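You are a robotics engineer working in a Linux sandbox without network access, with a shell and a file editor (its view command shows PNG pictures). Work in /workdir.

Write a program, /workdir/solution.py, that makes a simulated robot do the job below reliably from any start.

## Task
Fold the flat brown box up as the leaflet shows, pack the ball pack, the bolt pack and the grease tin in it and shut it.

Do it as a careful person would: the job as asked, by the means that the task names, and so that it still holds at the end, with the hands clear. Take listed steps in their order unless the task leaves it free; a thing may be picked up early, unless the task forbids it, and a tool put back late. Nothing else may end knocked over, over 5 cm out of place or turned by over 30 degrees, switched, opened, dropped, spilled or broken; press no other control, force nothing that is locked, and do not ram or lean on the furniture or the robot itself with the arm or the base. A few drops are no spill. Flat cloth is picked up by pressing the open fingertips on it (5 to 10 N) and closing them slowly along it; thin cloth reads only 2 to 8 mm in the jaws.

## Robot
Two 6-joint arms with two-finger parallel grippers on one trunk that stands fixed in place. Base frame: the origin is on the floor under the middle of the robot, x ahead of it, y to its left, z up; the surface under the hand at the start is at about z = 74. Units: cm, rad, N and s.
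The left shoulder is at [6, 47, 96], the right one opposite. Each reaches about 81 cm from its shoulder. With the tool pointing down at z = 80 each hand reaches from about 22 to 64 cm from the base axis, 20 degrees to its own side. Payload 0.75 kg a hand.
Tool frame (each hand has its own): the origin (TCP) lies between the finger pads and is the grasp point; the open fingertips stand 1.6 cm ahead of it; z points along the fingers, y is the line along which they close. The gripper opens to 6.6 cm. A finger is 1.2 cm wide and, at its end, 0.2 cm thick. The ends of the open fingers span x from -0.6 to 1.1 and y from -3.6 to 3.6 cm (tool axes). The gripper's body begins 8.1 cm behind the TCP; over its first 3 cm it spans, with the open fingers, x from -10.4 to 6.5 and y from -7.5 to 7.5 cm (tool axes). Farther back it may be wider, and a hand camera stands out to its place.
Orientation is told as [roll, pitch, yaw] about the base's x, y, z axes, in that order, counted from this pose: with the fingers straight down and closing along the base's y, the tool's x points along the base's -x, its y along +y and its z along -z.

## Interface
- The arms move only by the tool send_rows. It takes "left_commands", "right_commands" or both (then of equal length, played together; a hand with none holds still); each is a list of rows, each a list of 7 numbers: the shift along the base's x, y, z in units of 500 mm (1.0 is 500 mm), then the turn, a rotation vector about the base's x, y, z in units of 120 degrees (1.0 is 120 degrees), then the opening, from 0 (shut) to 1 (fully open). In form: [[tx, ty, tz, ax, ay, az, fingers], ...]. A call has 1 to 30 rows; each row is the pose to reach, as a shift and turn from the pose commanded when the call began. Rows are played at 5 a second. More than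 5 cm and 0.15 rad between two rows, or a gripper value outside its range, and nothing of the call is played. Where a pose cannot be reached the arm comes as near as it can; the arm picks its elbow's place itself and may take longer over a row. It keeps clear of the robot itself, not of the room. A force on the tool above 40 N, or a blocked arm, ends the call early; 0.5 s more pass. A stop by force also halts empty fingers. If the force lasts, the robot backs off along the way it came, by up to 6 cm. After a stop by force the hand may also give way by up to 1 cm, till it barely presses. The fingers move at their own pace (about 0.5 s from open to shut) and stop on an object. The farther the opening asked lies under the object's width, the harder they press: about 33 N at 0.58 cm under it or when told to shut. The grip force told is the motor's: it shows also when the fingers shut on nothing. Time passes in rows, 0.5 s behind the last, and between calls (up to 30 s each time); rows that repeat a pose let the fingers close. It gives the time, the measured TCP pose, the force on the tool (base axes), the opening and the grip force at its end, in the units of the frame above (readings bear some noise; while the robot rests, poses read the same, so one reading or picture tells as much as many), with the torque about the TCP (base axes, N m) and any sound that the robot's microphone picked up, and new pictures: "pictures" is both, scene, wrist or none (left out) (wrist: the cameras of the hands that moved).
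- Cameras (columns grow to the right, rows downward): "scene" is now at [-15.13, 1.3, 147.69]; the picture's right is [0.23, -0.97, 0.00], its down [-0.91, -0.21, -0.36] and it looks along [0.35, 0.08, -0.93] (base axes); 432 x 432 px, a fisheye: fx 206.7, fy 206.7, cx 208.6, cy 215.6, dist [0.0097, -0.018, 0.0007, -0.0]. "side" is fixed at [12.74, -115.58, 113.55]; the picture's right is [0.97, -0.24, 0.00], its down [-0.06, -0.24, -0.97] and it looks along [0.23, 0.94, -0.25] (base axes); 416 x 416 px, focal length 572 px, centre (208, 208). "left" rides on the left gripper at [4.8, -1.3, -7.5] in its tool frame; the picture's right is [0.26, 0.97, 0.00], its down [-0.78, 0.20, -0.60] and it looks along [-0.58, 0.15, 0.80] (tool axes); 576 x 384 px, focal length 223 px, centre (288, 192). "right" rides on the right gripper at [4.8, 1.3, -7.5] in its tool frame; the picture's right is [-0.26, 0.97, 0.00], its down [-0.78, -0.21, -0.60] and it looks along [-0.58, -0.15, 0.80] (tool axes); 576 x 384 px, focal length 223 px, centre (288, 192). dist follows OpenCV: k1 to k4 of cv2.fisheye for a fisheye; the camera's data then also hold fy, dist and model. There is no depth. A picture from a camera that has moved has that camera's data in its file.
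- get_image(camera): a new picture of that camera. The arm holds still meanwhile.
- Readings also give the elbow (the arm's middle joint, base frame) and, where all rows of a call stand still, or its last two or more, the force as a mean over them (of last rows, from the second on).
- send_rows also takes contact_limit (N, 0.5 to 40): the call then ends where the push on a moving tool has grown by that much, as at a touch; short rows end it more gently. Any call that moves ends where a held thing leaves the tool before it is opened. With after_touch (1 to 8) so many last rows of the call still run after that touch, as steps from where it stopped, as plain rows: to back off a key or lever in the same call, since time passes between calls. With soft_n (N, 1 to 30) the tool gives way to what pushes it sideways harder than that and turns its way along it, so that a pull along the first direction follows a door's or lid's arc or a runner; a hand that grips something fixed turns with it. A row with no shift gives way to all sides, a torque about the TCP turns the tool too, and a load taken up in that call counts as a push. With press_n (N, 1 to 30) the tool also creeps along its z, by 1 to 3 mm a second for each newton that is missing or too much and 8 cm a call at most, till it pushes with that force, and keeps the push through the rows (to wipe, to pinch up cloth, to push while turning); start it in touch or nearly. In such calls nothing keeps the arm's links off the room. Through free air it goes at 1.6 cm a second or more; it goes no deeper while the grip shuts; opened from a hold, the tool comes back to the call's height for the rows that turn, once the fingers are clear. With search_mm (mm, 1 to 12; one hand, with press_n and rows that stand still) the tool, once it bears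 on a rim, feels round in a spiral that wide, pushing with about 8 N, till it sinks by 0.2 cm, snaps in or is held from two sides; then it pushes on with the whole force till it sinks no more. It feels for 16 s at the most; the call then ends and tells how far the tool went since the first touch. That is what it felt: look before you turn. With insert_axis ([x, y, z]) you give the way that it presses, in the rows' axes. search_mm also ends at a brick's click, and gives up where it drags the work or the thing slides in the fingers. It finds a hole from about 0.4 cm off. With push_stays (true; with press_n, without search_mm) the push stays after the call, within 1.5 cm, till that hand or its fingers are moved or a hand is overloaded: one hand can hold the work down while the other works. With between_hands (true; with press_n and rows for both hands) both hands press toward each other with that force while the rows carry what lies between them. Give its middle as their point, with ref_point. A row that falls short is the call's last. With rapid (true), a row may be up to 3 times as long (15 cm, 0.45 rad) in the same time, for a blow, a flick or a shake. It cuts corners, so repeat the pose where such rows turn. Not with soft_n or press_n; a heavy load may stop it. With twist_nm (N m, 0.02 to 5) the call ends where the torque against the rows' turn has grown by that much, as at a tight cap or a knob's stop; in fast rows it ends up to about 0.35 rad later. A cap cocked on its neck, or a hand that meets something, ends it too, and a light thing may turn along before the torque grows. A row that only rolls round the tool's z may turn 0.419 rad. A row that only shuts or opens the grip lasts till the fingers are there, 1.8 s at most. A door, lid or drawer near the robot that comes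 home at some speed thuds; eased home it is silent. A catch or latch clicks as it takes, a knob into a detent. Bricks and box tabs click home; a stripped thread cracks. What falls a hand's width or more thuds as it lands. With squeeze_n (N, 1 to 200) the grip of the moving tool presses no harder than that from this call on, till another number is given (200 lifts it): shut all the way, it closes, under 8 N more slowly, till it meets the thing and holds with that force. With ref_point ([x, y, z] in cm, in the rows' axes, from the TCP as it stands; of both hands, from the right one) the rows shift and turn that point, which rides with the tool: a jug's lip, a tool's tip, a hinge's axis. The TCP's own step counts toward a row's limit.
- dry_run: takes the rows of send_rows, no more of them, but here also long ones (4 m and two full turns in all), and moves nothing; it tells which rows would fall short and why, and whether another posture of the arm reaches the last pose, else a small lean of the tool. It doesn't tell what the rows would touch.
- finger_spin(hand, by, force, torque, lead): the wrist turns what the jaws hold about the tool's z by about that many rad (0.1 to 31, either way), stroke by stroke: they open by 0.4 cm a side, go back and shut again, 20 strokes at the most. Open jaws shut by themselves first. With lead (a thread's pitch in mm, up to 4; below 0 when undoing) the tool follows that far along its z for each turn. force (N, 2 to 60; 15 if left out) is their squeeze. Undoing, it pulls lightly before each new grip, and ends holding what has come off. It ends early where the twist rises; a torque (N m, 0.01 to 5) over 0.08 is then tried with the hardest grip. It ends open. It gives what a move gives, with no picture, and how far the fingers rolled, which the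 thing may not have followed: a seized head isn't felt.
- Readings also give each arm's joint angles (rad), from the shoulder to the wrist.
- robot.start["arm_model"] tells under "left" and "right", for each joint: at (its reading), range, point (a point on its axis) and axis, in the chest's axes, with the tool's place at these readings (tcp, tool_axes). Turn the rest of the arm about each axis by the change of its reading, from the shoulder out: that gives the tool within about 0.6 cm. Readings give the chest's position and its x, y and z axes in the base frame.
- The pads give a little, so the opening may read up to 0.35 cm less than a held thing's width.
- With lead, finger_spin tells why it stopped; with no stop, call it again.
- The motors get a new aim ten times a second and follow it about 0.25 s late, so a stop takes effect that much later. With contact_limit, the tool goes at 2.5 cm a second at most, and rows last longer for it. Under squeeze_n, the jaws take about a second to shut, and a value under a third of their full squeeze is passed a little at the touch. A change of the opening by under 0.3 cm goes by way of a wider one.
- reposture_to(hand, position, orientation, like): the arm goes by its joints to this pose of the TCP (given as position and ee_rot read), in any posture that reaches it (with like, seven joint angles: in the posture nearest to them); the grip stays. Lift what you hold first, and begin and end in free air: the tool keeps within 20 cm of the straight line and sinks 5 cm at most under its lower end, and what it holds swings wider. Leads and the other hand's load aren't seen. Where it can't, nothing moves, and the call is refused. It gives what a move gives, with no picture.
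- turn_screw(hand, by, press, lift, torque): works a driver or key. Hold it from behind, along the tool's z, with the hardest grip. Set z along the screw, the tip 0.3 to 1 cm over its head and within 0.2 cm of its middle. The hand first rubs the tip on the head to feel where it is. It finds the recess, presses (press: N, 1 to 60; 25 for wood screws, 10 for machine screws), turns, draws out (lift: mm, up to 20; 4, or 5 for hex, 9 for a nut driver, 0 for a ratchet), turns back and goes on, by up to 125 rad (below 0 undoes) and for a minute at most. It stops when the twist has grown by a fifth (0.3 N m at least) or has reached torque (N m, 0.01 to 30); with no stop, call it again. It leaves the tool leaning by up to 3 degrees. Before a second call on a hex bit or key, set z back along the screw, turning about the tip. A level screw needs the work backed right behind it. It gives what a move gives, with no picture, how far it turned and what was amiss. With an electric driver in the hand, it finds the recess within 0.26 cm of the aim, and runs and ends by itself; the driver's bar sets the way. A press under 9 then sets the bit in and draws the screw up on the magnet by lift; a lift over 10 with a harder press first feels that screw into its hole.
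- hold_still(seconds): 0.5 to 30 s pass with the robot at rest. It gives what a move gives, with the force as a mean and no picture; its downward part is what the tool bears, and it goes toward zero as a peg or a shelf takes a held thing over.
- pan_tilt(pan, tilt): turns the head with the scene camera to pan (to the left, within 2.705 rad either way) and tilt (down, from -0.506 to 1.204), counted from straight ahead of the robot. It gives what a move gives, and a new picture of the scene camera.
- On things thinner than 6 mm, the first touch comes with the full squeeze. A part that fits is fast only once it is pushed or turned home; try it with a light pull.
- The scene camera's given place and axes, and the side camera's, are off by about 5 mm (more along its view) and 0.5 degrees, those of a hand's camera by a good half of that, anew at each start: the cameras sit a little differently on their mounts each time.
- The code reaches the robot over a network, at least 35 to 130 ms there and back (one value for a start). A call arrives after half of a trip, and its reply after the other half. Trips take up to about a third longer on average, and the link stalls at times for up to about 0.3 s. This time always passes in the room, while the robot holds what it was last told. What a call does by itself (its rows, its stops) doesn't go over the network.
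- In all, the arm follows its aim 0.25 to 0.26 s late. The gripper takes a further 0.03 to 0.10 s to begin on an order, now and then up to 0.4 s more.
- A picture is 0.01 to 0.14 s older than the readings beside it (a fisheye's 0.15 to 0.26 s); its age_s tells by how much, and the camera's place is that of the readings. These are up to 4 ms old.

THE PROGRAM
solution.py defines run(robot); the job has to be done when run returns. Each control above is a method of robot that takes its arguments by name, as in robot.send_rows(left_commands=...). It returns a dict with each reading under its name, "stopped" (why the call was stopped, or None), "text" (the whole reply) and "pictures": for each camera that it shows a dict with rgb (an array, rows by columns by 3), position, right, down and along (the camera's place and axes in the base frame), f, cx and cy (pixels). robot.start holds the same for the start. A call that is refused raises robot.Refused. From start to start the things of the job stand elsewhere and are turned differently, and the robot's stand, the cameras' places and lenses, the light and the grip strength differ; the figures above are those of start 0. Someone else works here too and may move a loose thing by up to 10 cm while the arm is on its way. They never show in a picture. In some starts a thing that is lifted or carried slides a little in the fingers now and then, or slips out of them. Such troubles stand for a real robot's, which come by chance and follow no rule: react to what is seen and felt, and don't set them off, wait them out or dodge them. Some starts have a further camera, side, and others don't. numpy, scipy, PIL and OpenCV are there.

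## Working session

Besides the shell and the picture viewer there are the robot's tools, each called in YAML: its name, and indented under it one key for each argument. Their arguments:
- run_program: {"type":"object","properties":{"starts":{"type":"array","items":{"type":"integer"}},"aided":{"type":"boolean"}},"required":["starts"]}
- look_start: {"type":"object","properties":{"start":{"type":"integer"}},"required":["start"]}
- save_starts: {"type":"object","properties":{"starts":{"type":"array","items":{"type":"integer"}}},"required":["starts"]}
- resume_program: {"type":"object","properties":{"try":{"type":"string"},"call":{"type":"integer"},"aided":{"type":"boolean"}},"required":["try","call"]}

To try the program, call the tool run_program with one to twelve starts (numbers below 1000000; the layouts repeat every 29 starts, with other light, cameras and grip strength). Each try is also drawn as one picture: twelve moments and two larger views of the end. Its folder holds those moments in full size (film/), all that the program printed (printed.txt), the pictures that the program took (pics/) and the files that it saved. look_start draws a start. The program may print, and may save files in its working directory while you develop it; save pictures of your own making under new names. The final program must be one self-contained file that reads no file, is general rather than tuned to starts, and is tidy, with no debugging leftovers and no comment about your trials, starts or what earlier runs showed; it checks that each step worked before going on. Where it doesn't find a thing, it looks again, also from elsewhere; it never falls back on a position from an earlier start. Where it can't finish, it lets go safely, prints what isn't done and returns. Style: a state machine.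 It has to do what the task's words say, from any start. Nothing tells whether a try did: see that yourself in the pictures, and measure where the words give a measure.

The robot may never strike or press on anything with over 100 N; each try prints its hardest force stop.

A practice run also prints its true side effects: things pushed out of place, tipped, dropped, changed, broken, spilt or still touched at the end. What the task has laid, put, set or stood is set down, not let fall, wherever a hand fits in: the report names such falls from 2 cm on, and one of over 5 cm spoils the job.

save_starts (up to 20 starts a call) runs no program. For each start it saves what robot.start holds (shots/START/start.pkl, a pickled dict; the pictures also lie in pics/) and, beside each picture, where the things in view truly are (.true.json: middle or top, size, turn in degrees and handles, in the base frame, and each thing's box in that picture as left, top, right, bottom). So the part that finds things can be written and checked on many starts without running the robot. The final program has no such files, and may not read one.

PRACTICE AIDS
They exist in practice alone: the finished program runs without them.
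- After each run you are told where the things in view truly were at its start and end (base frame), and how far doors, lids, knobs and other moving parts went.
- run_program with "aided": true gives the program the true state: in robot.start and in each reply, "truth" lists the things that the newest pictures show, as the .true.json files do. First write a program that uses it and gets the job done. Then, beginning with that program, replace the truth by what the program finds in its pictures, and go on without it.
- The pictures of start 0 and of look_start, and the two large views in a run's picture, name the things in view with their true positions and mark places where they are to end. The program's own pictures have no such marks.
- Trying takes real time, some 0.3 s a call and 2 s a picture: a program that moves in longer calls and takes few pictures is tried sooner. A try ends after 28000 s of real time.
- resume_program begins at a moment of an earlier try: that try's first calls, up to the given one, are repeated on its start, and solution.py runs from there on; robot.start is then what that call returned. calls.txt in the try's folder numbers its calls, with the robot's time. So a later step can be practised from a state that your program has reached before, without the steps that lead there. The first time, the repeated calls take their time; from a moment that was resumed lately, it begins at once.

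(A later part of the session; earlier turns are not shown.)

```bash
cd /workdir && sed -n 420,690p src/f_job.py; cat src/g_run.py
```

```text
        def upper(front, over, along=1.25):
            inner = min(over / 2, 42)
            folds = {"front wall": front, "wall top": over - inner, "inner wall": inner}
            return box.point("inner wall", vec(0, INNER_Y + along, -CARD / 2), folds)

        def leaning(front, over, width, back=0, above=0):
            rotation = hand_axes(0, 52)
            return rig.at(upper(front, over) + vec(0, back, above) + width / 2 * rotation[:, 1], rotation, width)

        def spanning(over, height, force, along=1.25):
            high, (cos, sin) = upper(89, over, along), polar(1, over)
            low = box.point("front wall", vec(0, END_Y + height, -CARD / 2), {"front wall": 89})
            lean = np.degrees(np.arctan2(high[2] - low[2], low[1] - high[1]))
            push = -force * vec(0, max(cos, 0) + 0.1, sin)
            return rig.at((high + low) / 2, hand_axes(0, lean), np.linalg.norm(high - low), push)

        if not self.arms["right"].goal.push.any():
            self.pin({"right": (0, -3.3, -15)}, HOLD)
        bent, width = (24, 3) if box.angle("wall top") + box.angle("inner wall") < 45 else (49, 4)
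        rig.move({"left": [leaning(51, bent, width, 4, 5), leaning(51, bent, width, 2)]}, step=2, rest=1, free=True)
        raising = [leaning(front, bent + more, width) for front, more in ((62, 2), (76, 6), (88, 12))]
        rig.move({"left": raising + [spanning(bent + 36, 4.3, 9), spanning(85, 4.2, 11)]}, step=0.8, rest=1)
        for crease in ROLLED:
            box.expect(crease, 58, 10)
        rig.move({"left": [spanning(110, 3.9, 12), spanning(130, 3.6, 13)]}, step=0.3, rest=8)
        away = [rig.at(tip, hand_axes(-90, -15)) for tip in ((0, -3.3, 7.5), (0, -14, 10))]
        rig.move({"right": [self.bearing("right", 0), *away]}, free=True)
        rig.move({"left": [spanning(130, 3.3, 6, 1.8), spanning(135, 2.5, 3, 3.15)]}, step=0.6, rest=1)

    def lock_tabs(self):
        """Pinches the inner wall upright, wipes it down till its tabs enter their slots, and presses them home."""
        rig, arm = self.rig, self.arms["left"]

        def astride(inner, outer, height=0.85, width=None, down=0):
            width = outer - inner if width is None else width
            return rig.at((0, (inner + outer) / 2, height), hand_axes(0), width, -down * Z)

        def on_top(height, down=0):
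            return rig.at((0, 7.75, height), hand_axes(-90), 0, -down * Z)

        rig.move({"left": [astride(5.3, 8.45, 2.3), astride(5.5, 8.4, 1.6), astride(5.55, 8.4)]}, step=0.8, rest=1)
        for _ in range(6):
            closing = [astride(8.35 - part * arm.width, 8.35) for part in (0.75, 0.55)]
            rig.move({"left": closing + [astride(7.3, 8.3, width=0)]}, rest=3)
            if not DOUBLE_WALL < arm.width < 2.8:
                break
            rig.move({"left": [astride(7.5 - arm.width, 8.45)]}, rest=3, free=True)
        if arm.width <= DOUBLE_WALL:
            forces = 0, 0, 0, 4, 8, 12, 16, 16, 16, 16, 8, 0
            rig.move({"left": [astride(7.3, 8.3, 0.95 - down / 40, 0, down) for down in forces]}, squeeze_n=7)
        for crease in ROLLED:
            self.box.expect(crease, 89.5, 5)
        self.pin({"right": (0, -16, -10)}, 12)
        rig.grip("left", OPEN, squeeze_n=200)
        rig.rise("left", 9)
        if not rig.clicks:
            self.confirm("left", "front wall", 89.5, dict.fromkeys(ROLLED, 89.5))
        rig.move({"left": [on_top(8.5), on_top(6.5)]}, rest=1, free=True)
        rig.move({"left": [on_top(5.6, down) for down in (0, 5, 10, 15, 20, 20, 20, 10, 0)]}, step=0.5)
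        rig.rise(*HANDS, 7)
        require(rig.clicks, "the tabs didn't click home")
        for crease in (*ROLLED, "far side", "near side", "far front ear", "near front ear"):
            self.box.expect(crease, 89.5, 1)
        rig.look("left", "scene", moved=True)

    def fold_wing(self, s):
        """Creases a wing while the lid still lies on the table; s is 1 for the far one and -1 for the near one."""
        wing = END_NAMES[s] + " wing"
        self.slide(ON_FLOOR, self.work_place(LID_X + TUCK, 11))
        hinge = Hinge(self.rig, "right", (s * LID_X, -25), s * X, TUCK, hand_axes(-90, -16 - 4 * s, 7 * s))
        pressing = hinge.with_hand(hand_axes(-90, -36, 7 * s))
        self.rig.move({"right": [self.rig.at((4 * s, -33, 9), hinge.rotation), hinge.at(TUCK + 0.8, 8)]})
        self.pin({"left": (-1.3 * s, -18.6, 28)}, HOLD)
        self.lift_edge(wing, hinge)
        self.press_over(pressing, 115, [pressing.at(4, 3), hinge.at(6, 9)])
        self.confirm("right", wing, 68)
        self.rig.rise("left", 8)

    def fold_flap(self):
        """Creases the flap while the lid still lies on the table, where it can be pinned."""
        self.slide(ON_FLOOR, self.work_place(LID_X + TUCK, 11))
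        hinge = Hinge(self.rig, "right", (3.5, FLAP_Y), -Y, TUCK, hand_axes(0, -17))
        pressing = hinge.with_hand(hand_axes(0, -35), 3)
        self.rig.move({"right": [hinge.at(TUCK + 5, 9)]})
        self.pin({"left": (-0.8, -20, 36)}, HOLD)
        self.lift_edge("flap", hinge)
        self.press_over(pressing, 142, [pressing.at(2, 3), hinge.at(8, 9)])
        self.confirm("right", "flap", 85)
        self.rig.rise("left", 10)

    def raise_lid(self):
        """Lifts the lid by its flap till a finger fits under it, then pushes the back wall up against its ears."""
        rig, box = self.rig, self.box
        self.slide(ON_FLOOR, vec(37.5, 5, TABLE))
        hinge = Hinge(rig, "right", (0, -END_Y), -Y, -FLAP_Y - END_Y + CARD / 2, hand_axes(0, -35))

        def on_flap(back, width, above=0, pull=0):
            lid = box.angle("lid") * (1 - pull / 7)
            point = box.point("flap", vec(0, FLAP_Y - 2.2, 0), {"back wall": back, "lid": lid})
            rotation = hand_axes(0, box.angle("flap") - 90 + 0.8 * back + lid)
            return rig.at(point + above * Z, rotation, width, vec(0, *polar(pull, 180 - back)))

        def under_lid(degrees):
            reach, height = np.subtract(polar(hinge.width, degrees), polar(2, max(degrees, 55)))
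            return hinge.at(reach, height, 1.5 * polar(1, degrees)[1])

        holding = [rig.at((0, 2, CARD + height), hand_axes(0, 12), 0, -down * Z)
                   for height, down in ((9, 0), (1.5, 0), (0, 0), (0, 14))]
        over_flap = [on_flap(box.angle("back wall"), 4, above) for above in (9, 4)]
        rig.move({"left": holding[:2], "right": over_flap}, rest=1, free=True)
        rig.look("right")
        start = box.angle("back wall")
        rig.move({"left": holding[2:], "right": [on_flap(start, 4)]}, step=1, rest=1)
        rig.grip("right", 0)
        require(self.arms["right"].width > 0.1, "the flap wasn't caught")
        lifting = [on_flap(back, 0, 0, min(2 * k, 7)) for k, back in enumerate(np.linspace(start, 34, 10))]
        rig.move({"right": lifting}, step=1, rest=15)
        box.expect("lid", box.angle("lid") / 2, 3)
        easing = [on_flap(back, 0, 0, pull) for back, pull in ((29, 5), (24, 3), (20, 1), (16, 0), (12, 0))]
        rig.move({"right": easing}, step=1)
        rig.grip("right", 4)
        behind = [on_flap(12, 4, 5), hinge.at(hinge.width + 3, 12), hinge.at(hinge.width + 1.5, 0.8)]
        rig.move({"right": behind}, rest=1, free=True)
        rig.move({"right": [under_lid(degrees) for degrees in range(7, 50, 6)]}, step=1.5, rest=1)
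        rig.move({"right": [under_lid(degrees) for degrees in range(54, 97, 6)]}, step=1.5, rest=1)
        rig.wait(6)
        leaving = [under_lid(degrees) for degrees in range(90, 49, -10)] + [hinge.at(17, 15), hinge.at(22, 18)]
        rig.move({"right": leaving}, step=2, rest=1, free=True)
        self.confirm("right", "back wall", 39, {"lid": 2})
        rig.rise("left", 10)

    # -------------------------------------------------------- shutting

    def on_lid(self, back, lid, along, lean, across=0, away=0, down=0):
        """The right hand's open fingertips on the outside of the lid, so far along it."""
        point = self.box.point("lid", vec(across, LID_Y - along, -CARD - away), {"back wall": back, "lid": lid})
        return self.rig.at(point, hand_axes(-90, lean), OPEN, -down * Z)

    def bracing(self, gap=0.0, height=2.5):
        """The left hand's open fingertips before the front wall."""
        return self.rig.at((0, END_Y + 0.6 + gap, height), hand_axes(-90, 35))

    def see_lid(self, back, lid, **others):
        """Measures the back wall's and the lid's angles, given what is expected of each and its spread."""
        for crease, (degrees, spread) in {"back wall": back, "lid": lid, **others}.items():
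            self.box.expect(crease, degrees, spread)
        self.rig.look(*HANDS, moved=True)
        return self.box.angle("back wall"), self.box.angle("lid")

    def place_box(self):
        """Takes the open box by its front wall to where it is shut."""
        rig = self.rig

        def astride(height, width):
            return rig.at((0, 7.8, height), hand_axes(0, 3, -lean), width)

        for lean in (0, 12, 24, 36):
            if self.arms["left"].reach(astride(3.3, 4).tip, astride(3.3, 4).rotation) < 58:
                break
        rig.move({"left": [astride(12, 4), astride(7.5, 4)]}, rest=1, free=True)
        rig.look("left")
        rig.move({"left": [astride(3.3, 4)]}, step=1.2, rest=1)
        rig.grip("left", 0)
        require(self.arms["left"].width > 0.5, "the front wall wasn't caught")
        self.box.x[Tracker.PLACE] = SHUT_PLACE
        rig.move({"left": [astride(3.3, 0)]}, step=1.5, rest=1)
        rig.grip("left", 4)
        rig.move({"left": [astride(8.5, 4)]}, step=2)

    def tip_lid(self):
        """Pushes the lid forward till it leans over the box, while the left hand keeps the box from sliding."""
        rig, box = self.rig, self.box
        if box.angle("back wall") < 70:
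            self.place_box()
        rig.move({"left": [self.bracing(3, 9), self.bracing(2)]}, rest=1, free=True)
        back, lid = self.see_lid((box.angle("back wall"), 4), (box.angle("lid"), 4))
        stages = (40, 2, 13.3), (55, 7, 13.3), (70, 11, 13), (80, 13, 12), (88, 16, 11), (90, 31, 10)
        stages = [stage for stage in stages if stage[0] + stage[1] > back + lid] or [(back, lid, 10)]
        behind = [self.on_lid(back, lid, stages[0][2] + beyond, lean, 7.5, away)
                  for beyond, lean, away in ((9.5, -50, 1), (6, -58, 4), (0, -58, 3))]
        rig.move({"left": [self.bracing()], "right": behind}, rest=1, free=True)
        rig.move({"right": [self.on_lid(*stage, -58, 7.5) for stage in stages]}, step=1.5, rest=10, free=True)
        box.expect("back wall", 90, 2)
        box.expect("lid", stages[-1][1] - 2, 3)

    def tuck_wings(self):
        """Both hands pinch the wings in and take the lid down by them till they are inside the side walls."""
        rig, box = self.rig, self.box

        def on_wing(s, lid, fold, depth):
            wing = END_NAMES[s] + " wing"
            return box.point(wing, vec(s * (LID_X + depth), LID_Y - 10, -CARD / 2), {"lid": lid, wing: fold})

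        def spanning(lid, fold, push=0):
            drop = polar(3.1, fold)[1] + 0.35 + min(push, 4) / 7
            tilt = turn(vec(0, *polar(1, 90 - lid)), np.degrees(np.arcsin(drop / OPEN)))
            return rig.at(on_wing(1, lid, fold, 3.1) - OPEN / 2 * tilt @ X, tilt @ hand_axes(-90, -60), OPEN, -push * X)

        def poking(lid, fold, push=0, away=0):
            tip = on_wing(-1, lid, fold, 3.4) + vec(-0.43 - 0.6 * away, 0, away)
            return rig.at(tip, hand_axes(0, 10, -34), 0, push * X)

        def pinch(*stages):
            """Returns how much farther apart the hands end than they should."""
            rig.move({"right": [spanning(*stage) for stage in stages],
                      "left": [poking(*stage) for stage in stages]}, step=0.5, rest=1)
            return sum(-arm.side * (arm.true_tip()[0] - arm.goal.tip) @ box.axes[:, 0] for arm in self.arms.values())

        around = [self.bracing(3, 9), rig.at((-12, 14, 16), hand_axes(-45, 8, -3), 0)]
        rig.move({"left": around + [poking(box.angle("lid"), 40, 0, away) for away in (4, 1.5)]}, rest=1, free=True)
        start = self.see_lid((90, 2), (box.angle("lid"), 4))[1]
        lid = min(start, 30)
        gap = pinch((start, 40), (start, 56), (start, 70, 2), (lid, 85, 3), (lid, 108, 4))
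        require(gap < 0.45, "the wings don't fold in")
        gap = pinch(*[(lid, 108, 4) for lid in (34, 40, 50, 60)])
        rig.move({"right": [spanning(59, 85), self.on_lid(90, 56, 9.5, -52, 7.5, 0.5)],
                  "left": [poking(59, 85), poking(56, 60, 0, 2)]}, step=1, rest=1, free=True)
        self.see_lid((89, 2), (54, 5), **dict.fromkeys(WINGS, (88, 2)))
        views = [rig.view("right")]
        rig.move({"left": [poking(56, 60, 0, 6)] + around[::-1] + [self.bracing(2), self.bracing()]}, rest=1, free=True)
        views += [rig.view("left"), rig.view("scene")]
        hidden = all(box.favours({wing: 88}, {wing: 45}, *views) > 0.35 for wing in WINGS)
        require(gap < 1.1 and hidden, "the wings aren't inside the side walls")

    def tuck_flap(self):
        """Takes the lid down to the front wall, and on while the left hand holds its flap in."""
        rig, box = self.rig, self.box

        def on_flap(lid, fold, depth, push=0, away=0):
            point = box.point("flap", vec(0, FLAP_Y - depth, -CARD / 2), {"back wall": 90, "lid": lid, "flap": fold})
            return rig.at(point + vec(0, 0.35 + away, 0.3 * away), hand_axes(-90, 50), OPEN, -push * Y)

        start = box.angle("lid")
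        require(start > 42, "the lid has sprung back", back_to="tip the lid over")
        over_lid = [self.on_lid(90, start, 10, -45, 5, 1), self.on_lid(90, start, 11.5, -38, 0, 1)]
        rig.move({"right": over_lid}, step=2, rest=1, free=True)
        stages = (start, 0), (max(start, 60), 2), (67, 3)
        rig.move({"right": [self.on_lid(90, lid, 11.5, -35, down=down) for lid, down in stages]}, step=0.8, rest=1)
        before_flap = [self.bracing(2.5, 4), on_flap(66, 80, 3, 0, 2.5), on_flap(66, 80, 3, 0, 1)]
        rig.move({"left": before_flap}, step=2.5, rest=1, free=True)
        lid = self.see_lid((90, 1), (66, 3))[1]
        rig.move({"left": [on_flap(lid, 85, 3), on_flap(lid, 106, 3, 2)]}, step=0.5, rest=1)
        stages = (73, 2.8), (80, 1.9)
        rig.move({"left": [on_flap(lid, 106, depth, 2) for lid, depth in stages],
                  "right": [self.on_lid(90, lid, 11.5, -35, down=4) for lid, _ in stages]}, step=0.5, rest=2)
        require(rig.tip("right")[2] < WALL + 3.2, "the flap doesn't go inside the front wall")
        box.expect("lid", 82, 3)
        leaving = [on_flap(80, 90, 1.5, 0, 3), self.bracing(2.5), self.bracing(0.1)]
        rig.move({"left": leaving}, step=1.5, rest=1, free=True)

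    def press_shut(self):
        """Presses the lid home, holds it for its creases to settle, and lifts the hands off."""
        rig, stages = self.rig, ((85, 4), (90, 5), (91, 6))
        rig.move({"right": [self.on_lid(90, lid, 11.5, -30, down=down) for lid, down in stages]}, step=0.6, rest=1)
        rig.wait(10)
        rig.move({"right": [self.on_lid(90, 90, 11.5, -30, away=away) for away in (0, 1.5, 9)],
                  "left": [self.bracing(0.1), self.bracing(2), self.bracing(4, 11)]}, rest=1, free=True)
        self.see_lid((89, 3), (89, 4), flap=(88, 2))

    def check_shut(self):
        self.park()
        self.rig.wait(5)
        scene = self.rig.view("scene")
        self.box.loosen(0.3, 1)
        self.box.update(scene)
        require(self.box.favours({"lid": 91}, {"lid": 74}, scene) > 0.55, "the lid doesn't stay shut")
# ---------------------------------------------------------------- the state machine

TRIES = 4


def states_of(job):
    """The states in their order, each with its action and the state to go back to when it fails."""
    actions = {
        "find the box": job.survey,
        "clear the way": job.make_room,
        "fold up the far side": partial(job.raise_side, 1),
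        "fold up the near side": partial(job.raise_side, -1),
        "fold in the back ears": job.fold_back_ears,
        "clear the way again": job.make_room,
        "fold in the front ears": job.fold_front_ears,
        "fold up the front wall": job.raise_front,
        "roll the front wall over the ears": job.roll_over,
        "lock its tabs": job.lock_tabs,
        "fold the far wing": partial(job.fold_wing, 1),
        "fold the near wing": partial(job.fold_wing, -1),
        "fold the flap": job.fold_flap,
        "raise the lid": job.raise_lid,
        **{f"pack the {item.name}": partial(job.pack, item) for item in job.items},
        "tip the lid over": job.tip_lid,
        "tuck in the wings": job.tuck_wings,
        "tuck in the flap": job.tuck_flap,
        "press the lid shut": job.press_shut,
        "take the hands away and see that it stays shut": job.check_shut,
    }
    back_to = {"lock its tabs": "roll the front wall over the ears", "tuck in the wings": "tip the lid over",
               **dict.fromkeys(list(actions)[-2:], "tuck in the flap")}
    return {state: (action, back_to.get(state, state)) for state, action in actions.items()}


def run(robot):
    job = Job(robot)
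    states, failures = states_of(job), Counter()
    order = [*states, "done"]
    state, lost = order[0], False
    while state != "done":
        action, fallback = states[state]
        try:
            if lost and state != order[0]:
                job.find_again()
            action()
            state, lost = order[order.index(state) + 1], False
        except (Trouble, robot.Refused) as trouble:
            print(f"Trouble in '{state}': {trouble}")
            failures[state] += 1
            with suppress(robot.Refused):
                job.let_go()
            if failures[state] == TRIES:
                print("Not done:", ", ".join(order[order.index(state):-1]))
                return
            state, lost = getattr(trouble, "back_to", None) or fallback, True
    print("The box is folded, packed and shut.")
```

```bash
cd /workdir && cat src/a_geom.py src/b_arm.py src/d_rig.py
```

```text
"""Folds a flat mailer box, packs three things in it and shuts it.

A model of the hinged blank is fitted to the cameras' pictures, which also shows the arms' own errors. All motions are
given in the frame of that model. The job runs as a state machine (see the end of the file): a state that finds
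something amiss lets go, looks for the box again and is repeated.
"""

import re
from collections import Counter
from contextlib import suppress
from functools import partial
from itertools import product

import cv2
import numpy as np
from scipy.linalg import block_diag
from scipy.ndimage import map_coordinates
from scipy.spatial.transform import Rotation

TABLE = 74.0
HANDS = ("left", "right")
X, Y, Z = np.eye(3)


# ---------------------------------------------------------------- geometry (cm)

def vec(*values):
    return np.array(values, float)


def unit(v):
    return v / np.maximum(np.linalg.norm(v, axis=-1, keepdims=True), 1e-9)


def spin(axis, angle):
    """Rotation matrix about a unit axis, in radians."""
    x, y, z = axis
    k = np.array([[0, -z, y], [z, 0, -x], [-y, x, 0]], float)
    return np.eye(3) + np.sin(angle) * k + (1 - np.cos(angle)) * k @ k


def turn(axis, degrees):
    return spin(axis, np.radians(degrees))


def rotvec(rotation):
    return Rotation.from_matrix(rotation).as_rotvec()


def matrix(vector):
    return Rotation.from_rotvec(vector).as_matrix()


def polar(radius, degrees):
    return radius * np.cos(np.radians(degrees)), radius * np.sin(np.radians(degrees))


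# ---------------------------------------------------------------- the blank
# Box frame: origin on the table under the middle of the box floor, y toward the
# front wall, x toward the far side wall. Outlines run anticlockwise on the flat blank.

CARD = 0.28
SIDE_X, SIDE_Y, END_Y, WALL = 8.65, 7.8, 8.15, 5.3
LID_X, LID_Y, FLAP_Y, INNER_Y, INNER_END = 8.17, -13.45, -28.75, 14.15, 19.2


def mirror_x(outline):
    return [(-x, y) for x, y in reversed(outline)]


def mirror_y(outline):
    return [(x, -y) for x, y in reversed(outline)]


def symmetric(half):
    return half + mirror_x(half)


SIDE = [(SIDE_X, -SIDE_Y), (13.95, -SIDE_Y), (13.95, SIDE_Y), (SIDE_X, SIDE_Y)]
EAR = [(8.95, SIDE_Y), (13.75, SIDE_Y), (13.75, 11.9), (12.75, 13.75), (8.95, 13.75)]
WING = [(LID_X, -27.8), (12.45, -26.3), (12.45, -19.2), (11.6, -16.9), (10.35, -15.2), (9.2, -14.25), (LID_X, -14.0)]
PANELS = {  # name: parent, a point on the crease, the crease's axis, outline
    "floor": (None, (0, 0), X, symmetric([(SIDE_X, -END_Y), (SIDE_X, END_Y)])),
    "far side": ("floor", (SIDE_X, 0), -Y, SIDE),
    "near side": ("floor", (-SIDE_X, 0), Y, mirror_x(SIDE)),
    "far front ear": ("far side", (0, SIDE_Y), X, EAR),
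    "near front ear": ("near side", (0, SIDE_Y), X, mirror_x(EAR)),
    "far back ear": ("far side", (0, -SIDE_Y), -X, mirror_y(EAR)),
    "near back ear": ("near side", (0, -SIDE_Y), -X, mirror_x(mirror_y(EAR))),
    "front wall": ("floor", (0, END_Y), X, symmetric([(SIDE_X, END_Y), (SIDE_X, 13.45)])),
    "wall top": ("front wall", (0, 13.45), X, symmetric([(8.3, 13.45), (8.3, INNER_Y)])),
    "inner wall": ("wall top", (0, INNER_Y), X, symmetric([(8.22, INNER_Y), (8.22, INNER_END)])),
    "back wall": ("floor", (0, -END_Y), -X, symmetric([(SIDE_X, LID_Y), (SIDE_X, -END_Y)])),
    "lid": ("back wall", (0, LID_Y), -X, symmetric([(LID_X, FLAP_Y), (LID_X, LID_Y)])),
    "far wing": ("lid", (LID_X, 0), -Y, WING),
    "near wing": ("lid", (-LID_X, 0), Y, mirror_x(WING)),
    "flap": ("lid", (0, FLAP_Y), -X, symmetric([(6.5, -33.05), (7.6, FLAP_Y)])),
}
NAMES = list(PANELS)
CREASES = NAMES[1:]
END_NAMES = {1: "far", -1: "near"}
OUTLINES = [np.array([(x, y, 0) for x, y in PANELS[name][3]], float) for name in NAMES]


def carries(crease, panel):
    """Whether the panel moves when that crease is folded."""
    return panel is not None and (panel == crease or carries(crease, PANELS[panel][0]))


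def edge_samples(spacing=0.5):
    """Points along all panel edges: the point, its outward normal and its panel's number."""
    found = []
    for number, outline in enumerate(OUTLINES):
        for a, b in zip(outline, np.roll(outline, -1, 0)):
            count = int(np.linalg.norm(b - a) / spacing)
            found += [(a + (b - a) * (k + 0.5) / count, np.cross(unit(b - a), Z), number) for k in range(count)]
    return [np.array(column) for column in zip(*found)]


def face_samples(spacing=0.6):
    """Points spread over all panels: the point and its panel's number."""
    found = []
    for number, outline in enumerate(OUTLINES):
        xs, ys = (np.arange(values.min(), values.max(), spacing) for values in outline.T[:2])
        found += [(vec(x, y, 0), number) for x, y in product(xs, ys)
                  if cv2.pointPolygonTest(outline[:, :2].astype(np.float32), (float(x), float(y)), True) > 0.4]
    return [np.array(column) for column in zip(*found)]


EDGE_POINTS, EDGE_NORMALS, EDGE_PANELS = edge_samples()
FACE_POINTS, FACE_PANELS = face_samples()
CARRIES = np.array([[carries(crease, panel) for crease in CREASES] for panel in NAMES])


def panel_poses(place, angles):
    """Rotations and shifts that take the flat panels to the base frame."""
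    rotations, shifts = [spin(Z, place[2])], [vec(place[0], place[1], TABLE + CARD / 2)]
    for name, angle in zip(CREASES, angles):
        parent, point, axis, _ = PANELS[name]
        k, fold, point = NAMES.index(parent), spin(axis, angle), vec(*point, 0)
        rotations.append(rotations[k] @ fold)
        shifts.append(shifts[k] + rotations[k] @ (point - fold @ point))
    return np.array(rotations), np.array(shifts)


def first_card(poses, eye, targets):
    """How far each ray from the eye goes till it meets card; 1 is the way to its target."""
    nearest = np.full(len(targets), np.inf)
    for rotation, shift, outline in zip(*poses, OUTLINES):
        start, rays = (eye - shift) @ rotation, (targets - eye) @ rotation
        way = -start[2] / np.where(np.abs(rays[:, 2]) < 1e-9, 1e-9, rays[:, 2])
        offset = (start + way[:, None] * rays)[:, None] - outline
        sides = np.roll(outline, -1, 0) - outline
        inside = (sides[:, 0] * offset[..., 1] >= sides[:, 1] * offset[..., 0]).all(1)
        nearest = np.where(inside & (way > 0), np.minimum(nearest, way), nearest)
    return nearest


# ---------------------------------------------------------------- the arms

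UPPER_ARM, FOREARM, HAND = vec(6, 0, 30), vec(0, 0, 30), vec(0, 0, 20)
TOOL_DOWN = np.diag([-1.0, 1.0, -1.0])
TIP = vec(0.38, 0, 1.55)  # between the fingertips, tool frame
OPEN = 6.6
FRICTION_LAG = vec(0.0053, 0.0115, 0.007, 0.002, 0.0013, 0.004)  # rad; the shoulder's goes with its load
SAG = vec(0, 0.0054, 0.001, 0, 0.004, 0)  # rad per N m of the hand's weight
STIFFNESS = vec(80, 250, 200, 25, 120, 25)  # N m per rad


class Goal:
    """Where a hand's fingertips are to be, how wide, and the force they are to exert."""

    def __init__(self, tip, rotation, width, push=(0, 0, 0)):
        self.tip, self.rotation, self.width, self.push = vec(*tip), rotation, width, vec(*push)

    def toward(self, other, part):
        rotation = matrix(part * rotvec(other.rotation @ self.rotation.T)) @ self.rotation
        return Goal(self.tip + part * (other.tip - self.tip), rotation,
                    self.width + part * (other.width - self.width), self.push + part * (other.push - self.push))


class Arm:
    """Turns goals into rows, making up for the joints' offsets, friction, sag and softness."""

    def __init__(self, name, reading):
        self.name = name
        self.side = 1 if name == "left" else -1
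        self.offsets, self.stretch = np.zeros(6), np.zeros(3)
        self.lag, self.load = FRICTION_LAG, np.ones(6)
        self.doubt = np.diag(np.square(np.r_[np.zeros(6), 0.2 * FRICTION_LAG]))
        self.read(reading)
        self.goal = Goal(*self.true_tip(), min(self.width, OPEN))
        self.restart()

    def forward(self, q):
        """TCP, tool axes, Jacobian and joint places."""
        roll = -self.side * Z
        point, rotation, axes, points = vec(6, 47 * self.side, 96), np.eye(3), [], []
        for axis, angle, link in zip((roll, Y, Y, roll, Y, roll), q, (0 * Z, UPPER_ARM, FOREARM, 0 * Z, 0 * Z, HAND)):
            axes.append(rotation @ axis)
            points.append(point)
            rotation = rotation @ spin(axis, angle)
            point = point + rotation @ link
        axes, points = np.array(axes), np.array(points)
        return point, rotation, np.vstack([np.cross(axes, point - points).T, axes.T]), points

    def inverse(self, point, rotation, q):
        scale = vec(1, 1, 1, 20, 20, 20)
        for _ in range(25):
            at, axes, jacobian, _ = self.forward(q)
            error = scale * np.r_[point - at, rotvec(rotation @ axes.T)]
            if np.linalg.norm(error) < 0.003:
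                break
            jacobian = scale[:, None] * jacobian
            step = np.linalg.solve(jacobian.T @ jacobian + 0.5 * np.eye(6), jacobian.T @ error)
            q = q + step * min(1, 0.3 / max(np.abs(step).max(), 1e-9))
            q[2] = max(q[2], 0.3)
        return q

    def read(self, reading):
        self.position = vec(*reading[self.name + "_position"])
        self.axes = Rotation.from_euler("xyz", reading[self.name + "_ee_rot"]).as_matrix() @ TOOL_DOWN
        self.width = reading[self.name + "_grip_width"]
        self.force = vec(*reading[self.name + "_ft_force"])
        self.q = self.inverse(self.position, self.axes, np.delete(reading[self.name + "_joint angles"], 2))

    def restart(self):
        """Takes the command to be what holds the arm where it stands."""
        self.command = Goal(*self.forward(self.q - self.give(self.q, 0 * Z)[0])[:2], self.goal.width)
        self.goal = Goal(*self.true_tip(), self.goal.width)
        self.wanted = self.learnt_at = self.q
        self.lead, self.bias = np.zeros(6), np.zeros(6)
        self.doubt[:6, :6] += np.diag(np.square([0.6] * 3 + [0.02] * 3))

    def true_tip(self, q=None):
        point, rotation = self.forward((self.q if q is None else q) + self.offsets)[:2]
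        return point + rotation @ (self.stretch + TIP), rotation

    def reach(self, tip, rotation):
        """How far the wrist would be from the shoulder."""
        return np.linalg.norm(tip - rotation @ (TIP + HAND) - vec(6, 47 * self.side, 96))

    def present(self):
        """The last goal, as it stands with what is now known of the arm."""
        return Goal(*self.true_tip(self.wanted), self.goal.width, self.goal.push)

    def give(self, q, push):
        """How far the joints sink under the hand's weight, and yield to a push of the fingertips."""
        _, rotation, jacobian, _ = self.forward(q)

        def torque(lever, force):
            return jacobian.T @ np.r_[force, np.cross(rotation @ lever, force)] / 100

        return SAG * torque(-12 * Z, -9 * Z), -torque(TIP, push) / STIFFNESS

    def aim(self, goal):
        """The command that takes the arm on to this goal."""
        true = self.inverse(goal.tip - goal.rotation @ (self.stretch + TIP), goal.rotation, self.wanted + self.offsets)
        q = true - self.offsets
        self.lead = np.clip(self.lead + 6 * (q - self.wanted) / FRICTION_LAG, -1, 1)
        self.wanted, self.goal = q, goal
        point, rotation, jacobian, _ = self.forward(q)
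        sag, strain = self.give(q, goal.push)
        self.load[1] = max(abs(sag[1] + 0.6 * strain[1]) / 0.022, 0.25)
        bias = np.r_[self.bias[:3], rotation @ self.bias[3:]]
        twist = jacobian @ (self.lead * self.load * self.lag - sag - strain) - bias
        return Goal(point + twist[:3], matrix(twist[3:]) @ rotation, goal.width)

    def rows(self, commands):
        """The commands as rows for the robot, counted from the last one sent."""
        origin, self.command = self.command, commands[-1]
        return [np.r_[(command.tip - origin.tip) / 50, rotvec(command.rotation @ origin.rotation.T) / np.radians(120),
                      np.clip(command.width / OPEN, 0, 1)].tolist() for command in commands]

    def learn(self):
        """Learns the command's bias and the joints' lag from where the arm came to rest in free air."""
        point, rotation, jacobian, _ = self.forward(self.wanted)
        error = np.r_[self.position - point, rotvec(self.axes @ rotation.T)]
        drift = 0.6 + 2 * np.linalg.norm(self.q - self.learnt_at)
        self.doubt[:6, :6] += np.diag(np.square(drift * vec(0.08, 0.08, 0.08, 0.003, 0.003, 0.003)))
        stuck = jacobian * self.lag * np.where(np.abs(self.lead) < 1, 0.7, 0.15)
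        effect = np.c_[block_diag(np.eye(3), rotation), -jacobian * self.lead * self.load]
        noise = stuck @ stuck.T + np.diag(np.square([0.03] * 3 + [0.002] * 3))
        spread = effect @ self.doubt @ effect.T + noise
        gain = self.doubt @ effect.T @ np.linalg.inv(spread) / max(error @ np.linalg.solve(spread, error) / 12, 1)
        self.bias, self.lag = self.bias + gain[:6] @ error, np.clip(self.lag + gain[6:] @ error, 0, 2 * FRICTION_LAG)
        self.doubt = self.doubt - gain @ effect @ self.doubt
        self.wanted = self.learnt_at = self.q

    def spheres(self):
        """Balls that cover the arm, as rows of x, y, z and radius."""
        point, rotation, _, joints = self.forward(self.q + self.offsets)
        shoulder, elbow, wrist, gripper = *joints[[1, 2, 4]], point - 10 * rotation[:, 2]
        chain = [(shoulder, elbow, 5.0), (elbow, wrist, 4.5), (wrist, gripper, 4.5)]
        balls = [(*(a + (b - a) * t), radius) for a, b, radius in chain for t in np.linspace(0, 1, 8)]
        parts = [(0, y, -8.5, 3.2) for y in (-6, -3, 0, 3, 6)]
        parts += [(-8.5, 0, -12, 3.8), (-5, 0, -13, 2.5), (5, 0, -8, 2.5)]
        parts += [(0.2, s * (self.width / 2 + out), z, radius) for s in (-1, 1)
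                  for out, z, radius in ((0.2, 0.8, 1.1), (0.6, -0.8, 1.7), (1.1, -2.6, 2.4), (1.5, -4.8, 3.2))]
        return np.array(balls + [(*(point + rotation @ (self.stretch + part[:3])), part[3]) for part in parts])


# ---------------------------------------------------------------- moving and looking

class Trouble(Exception):
    """A step did not go as planned. It may name an earlier state to go back to."""

    def __init__(self, what, back_to=None):
        super().__init__(what)
        self.back_to = back_to


def require(condition, otherwise, back_to=None):
    if not condition:
        raise Trouble(otherwise, back_to)


def hand_axes(yaw, toward_y=0, toward_x=0):
    """A hand pointing down, turned by yaw, with its body then leaning toward +y and +x (degrees)."""
    return turn(Y, toward_x) @ turn(X, -toward_y) @ turn(Z, yaw) @ TOOL_DOWN


def item_axes(yaw, lean):
    """A hand pointing down and turned by yaw, leaning about the line of its jaws toward its camera."""
    return turn(Z, yaw) @ hand_axes(0, 0, -lean)


def divide(moments, step, swing, settle=False):
    """Fills in between the moments, each a goal for every hand, so that none goes farther than a step or a swing."""
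    filled = []
    for before, after in zip(moments, moments[1:]):
        way = max(np.linalg.norm(b.tip - a.tip) for a, b in zip(before, after))
        angle = max(np.linalg.norm(rotvec(b.rotation @ a.rotation.T)) for a, b in zip(before, after))
        count = int(np.ceil(max(way / step, angle / swing, 1e-3)))
        filled += [[a.toward(b, (n + 1) / count) for a, b in zip(before, after)] for n in range(count)]
        if settle and count > 2:
            filled.append(after)
    return filled


class Rig:
    """Both arms, the cameras and what is known of the box."""

    def __init__(self, robot):
        self.robot = robot
        self.arms = {hand: Arm(hand, robot.start) for hand in HANDS}
        self.box = Tracker(self.arms)
        self.clicks = 0

    def at(self, tip, rotation, width=OPEN, push=(0, 0, 0)):
        """A goal given in the box's frame."""
        axes = self.box.axes
        return Goal(self.box.origin + axes @ tip, axes @ rotation, width, axes @ push)

    def tip(self, hand):
        """Where a hand's fingertips are, in the box's frame."""
        return (self.arms[hand].true_tip()[0] - self.box.origin) @ self.box.axes

    def take(self, reply):
        for arm in self.arms.values():
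            arm.read(reply)
        self.clicks += reply["text"].count("click")
        return reply

    def move(self, paths, step=3.5, rest=0, free=False, laden=False, **options):
        """Plays each hand's list of goals, together. Free moves end in the air, where the arm's lag can be learnt.

        Card that springs off the fingers stops a call as a dropped thing does; the move then goes on, unless laden.
        """
        arms = [self.arms[hand] for hand in paths]
        count = max(map(len, paths.values()))
        corners = [[path[min(k, len(path) - 1)] for path in paths.values()] for k in range(count)]
        goals = divide([[arm.present() for arm in arms]] + corners, step, 0.125, free)
        aims = [[arm.aim(goal) for arm, goal in zip(arms, moment)] for moment in goals + goals[-1:] * rest]
        commands = divide([[arm.command for arm in arms]] + aims, 4.9, 0.147)
        for first in range(0, len(commands), 30):
            tracks = zip(*commands[first:first + 30])
            rows = {arm.name + "_commands": arm.rows(track) for arm, track in zip(arms, tracks)}
            reply = self.take(self.robot.send_rows(**rows, **options, pictures="none"))
            if stop := "a hand fell short" if "short by" in reply["text"] else reply["stopped"]:
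                pushing = {hand: [arm.present()] for hand, arm in self.arms.items() if arm.goal.push.any()}
                for arm in self.arms.values():
                    arm.restart()
                require("left the tool" in stop and not laden, stop)
                played = min(first + int(re.search(r"row (\d+)", stop)[1]), len(goals))
                onward = dict(zip(paths, zip(*goals[played - 1:])))
                return self.move(pushing | onward, step, rest, free and not pushing, **options)
        if free:
            for hand in paths:
                self.arms[hand].learn()

    def grip(self, hand, width, **options):
        goal = self.arms[hand].present()
        self.move({hand: [Goal(goal.tip, goal.rotation, width, goal.push)]}, rest=2, **options)

    def rise(self, *hands_and_height):
        """The hands stop pushing and go straight up."""
        *hands, height = hands_and_height
        starts = {hand: self.arms[hand].present() for hand in hands}
        self.move({hand: [Goal(start.tip + up * Z, start.rotation, start.width) for up in (0, 0.7, height)]
                   for hand, start in starts.items()}, rest=1, free=True)

    def wait(self, seconds):
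        self.take(self.robot.hold_still(seconds=seconds))

    def view(self, camera):
        return View(camera, self.robot.get_image(camera=camera)["pictures"][camera], self.arms)

    def look(self, *cameras, moved=False):
        """Updates what is known of the box, searching nearby if it may have moved or doesn't fit the pictures."""
        box, views = self.box, [self.view(camera) for camera in cameras]
        if moved:
            box.locate(views)
        box.loosen(0.3, 1)
        fits = [box.update(view) for view in views]
        if max(fits) < 1 and min(fits) < 0:
            views.insert(0, self.view("scene"))
            box.locate(views)
            require(max([box.update(view) for view in views]) > 0, "the box isn't where it was")
```

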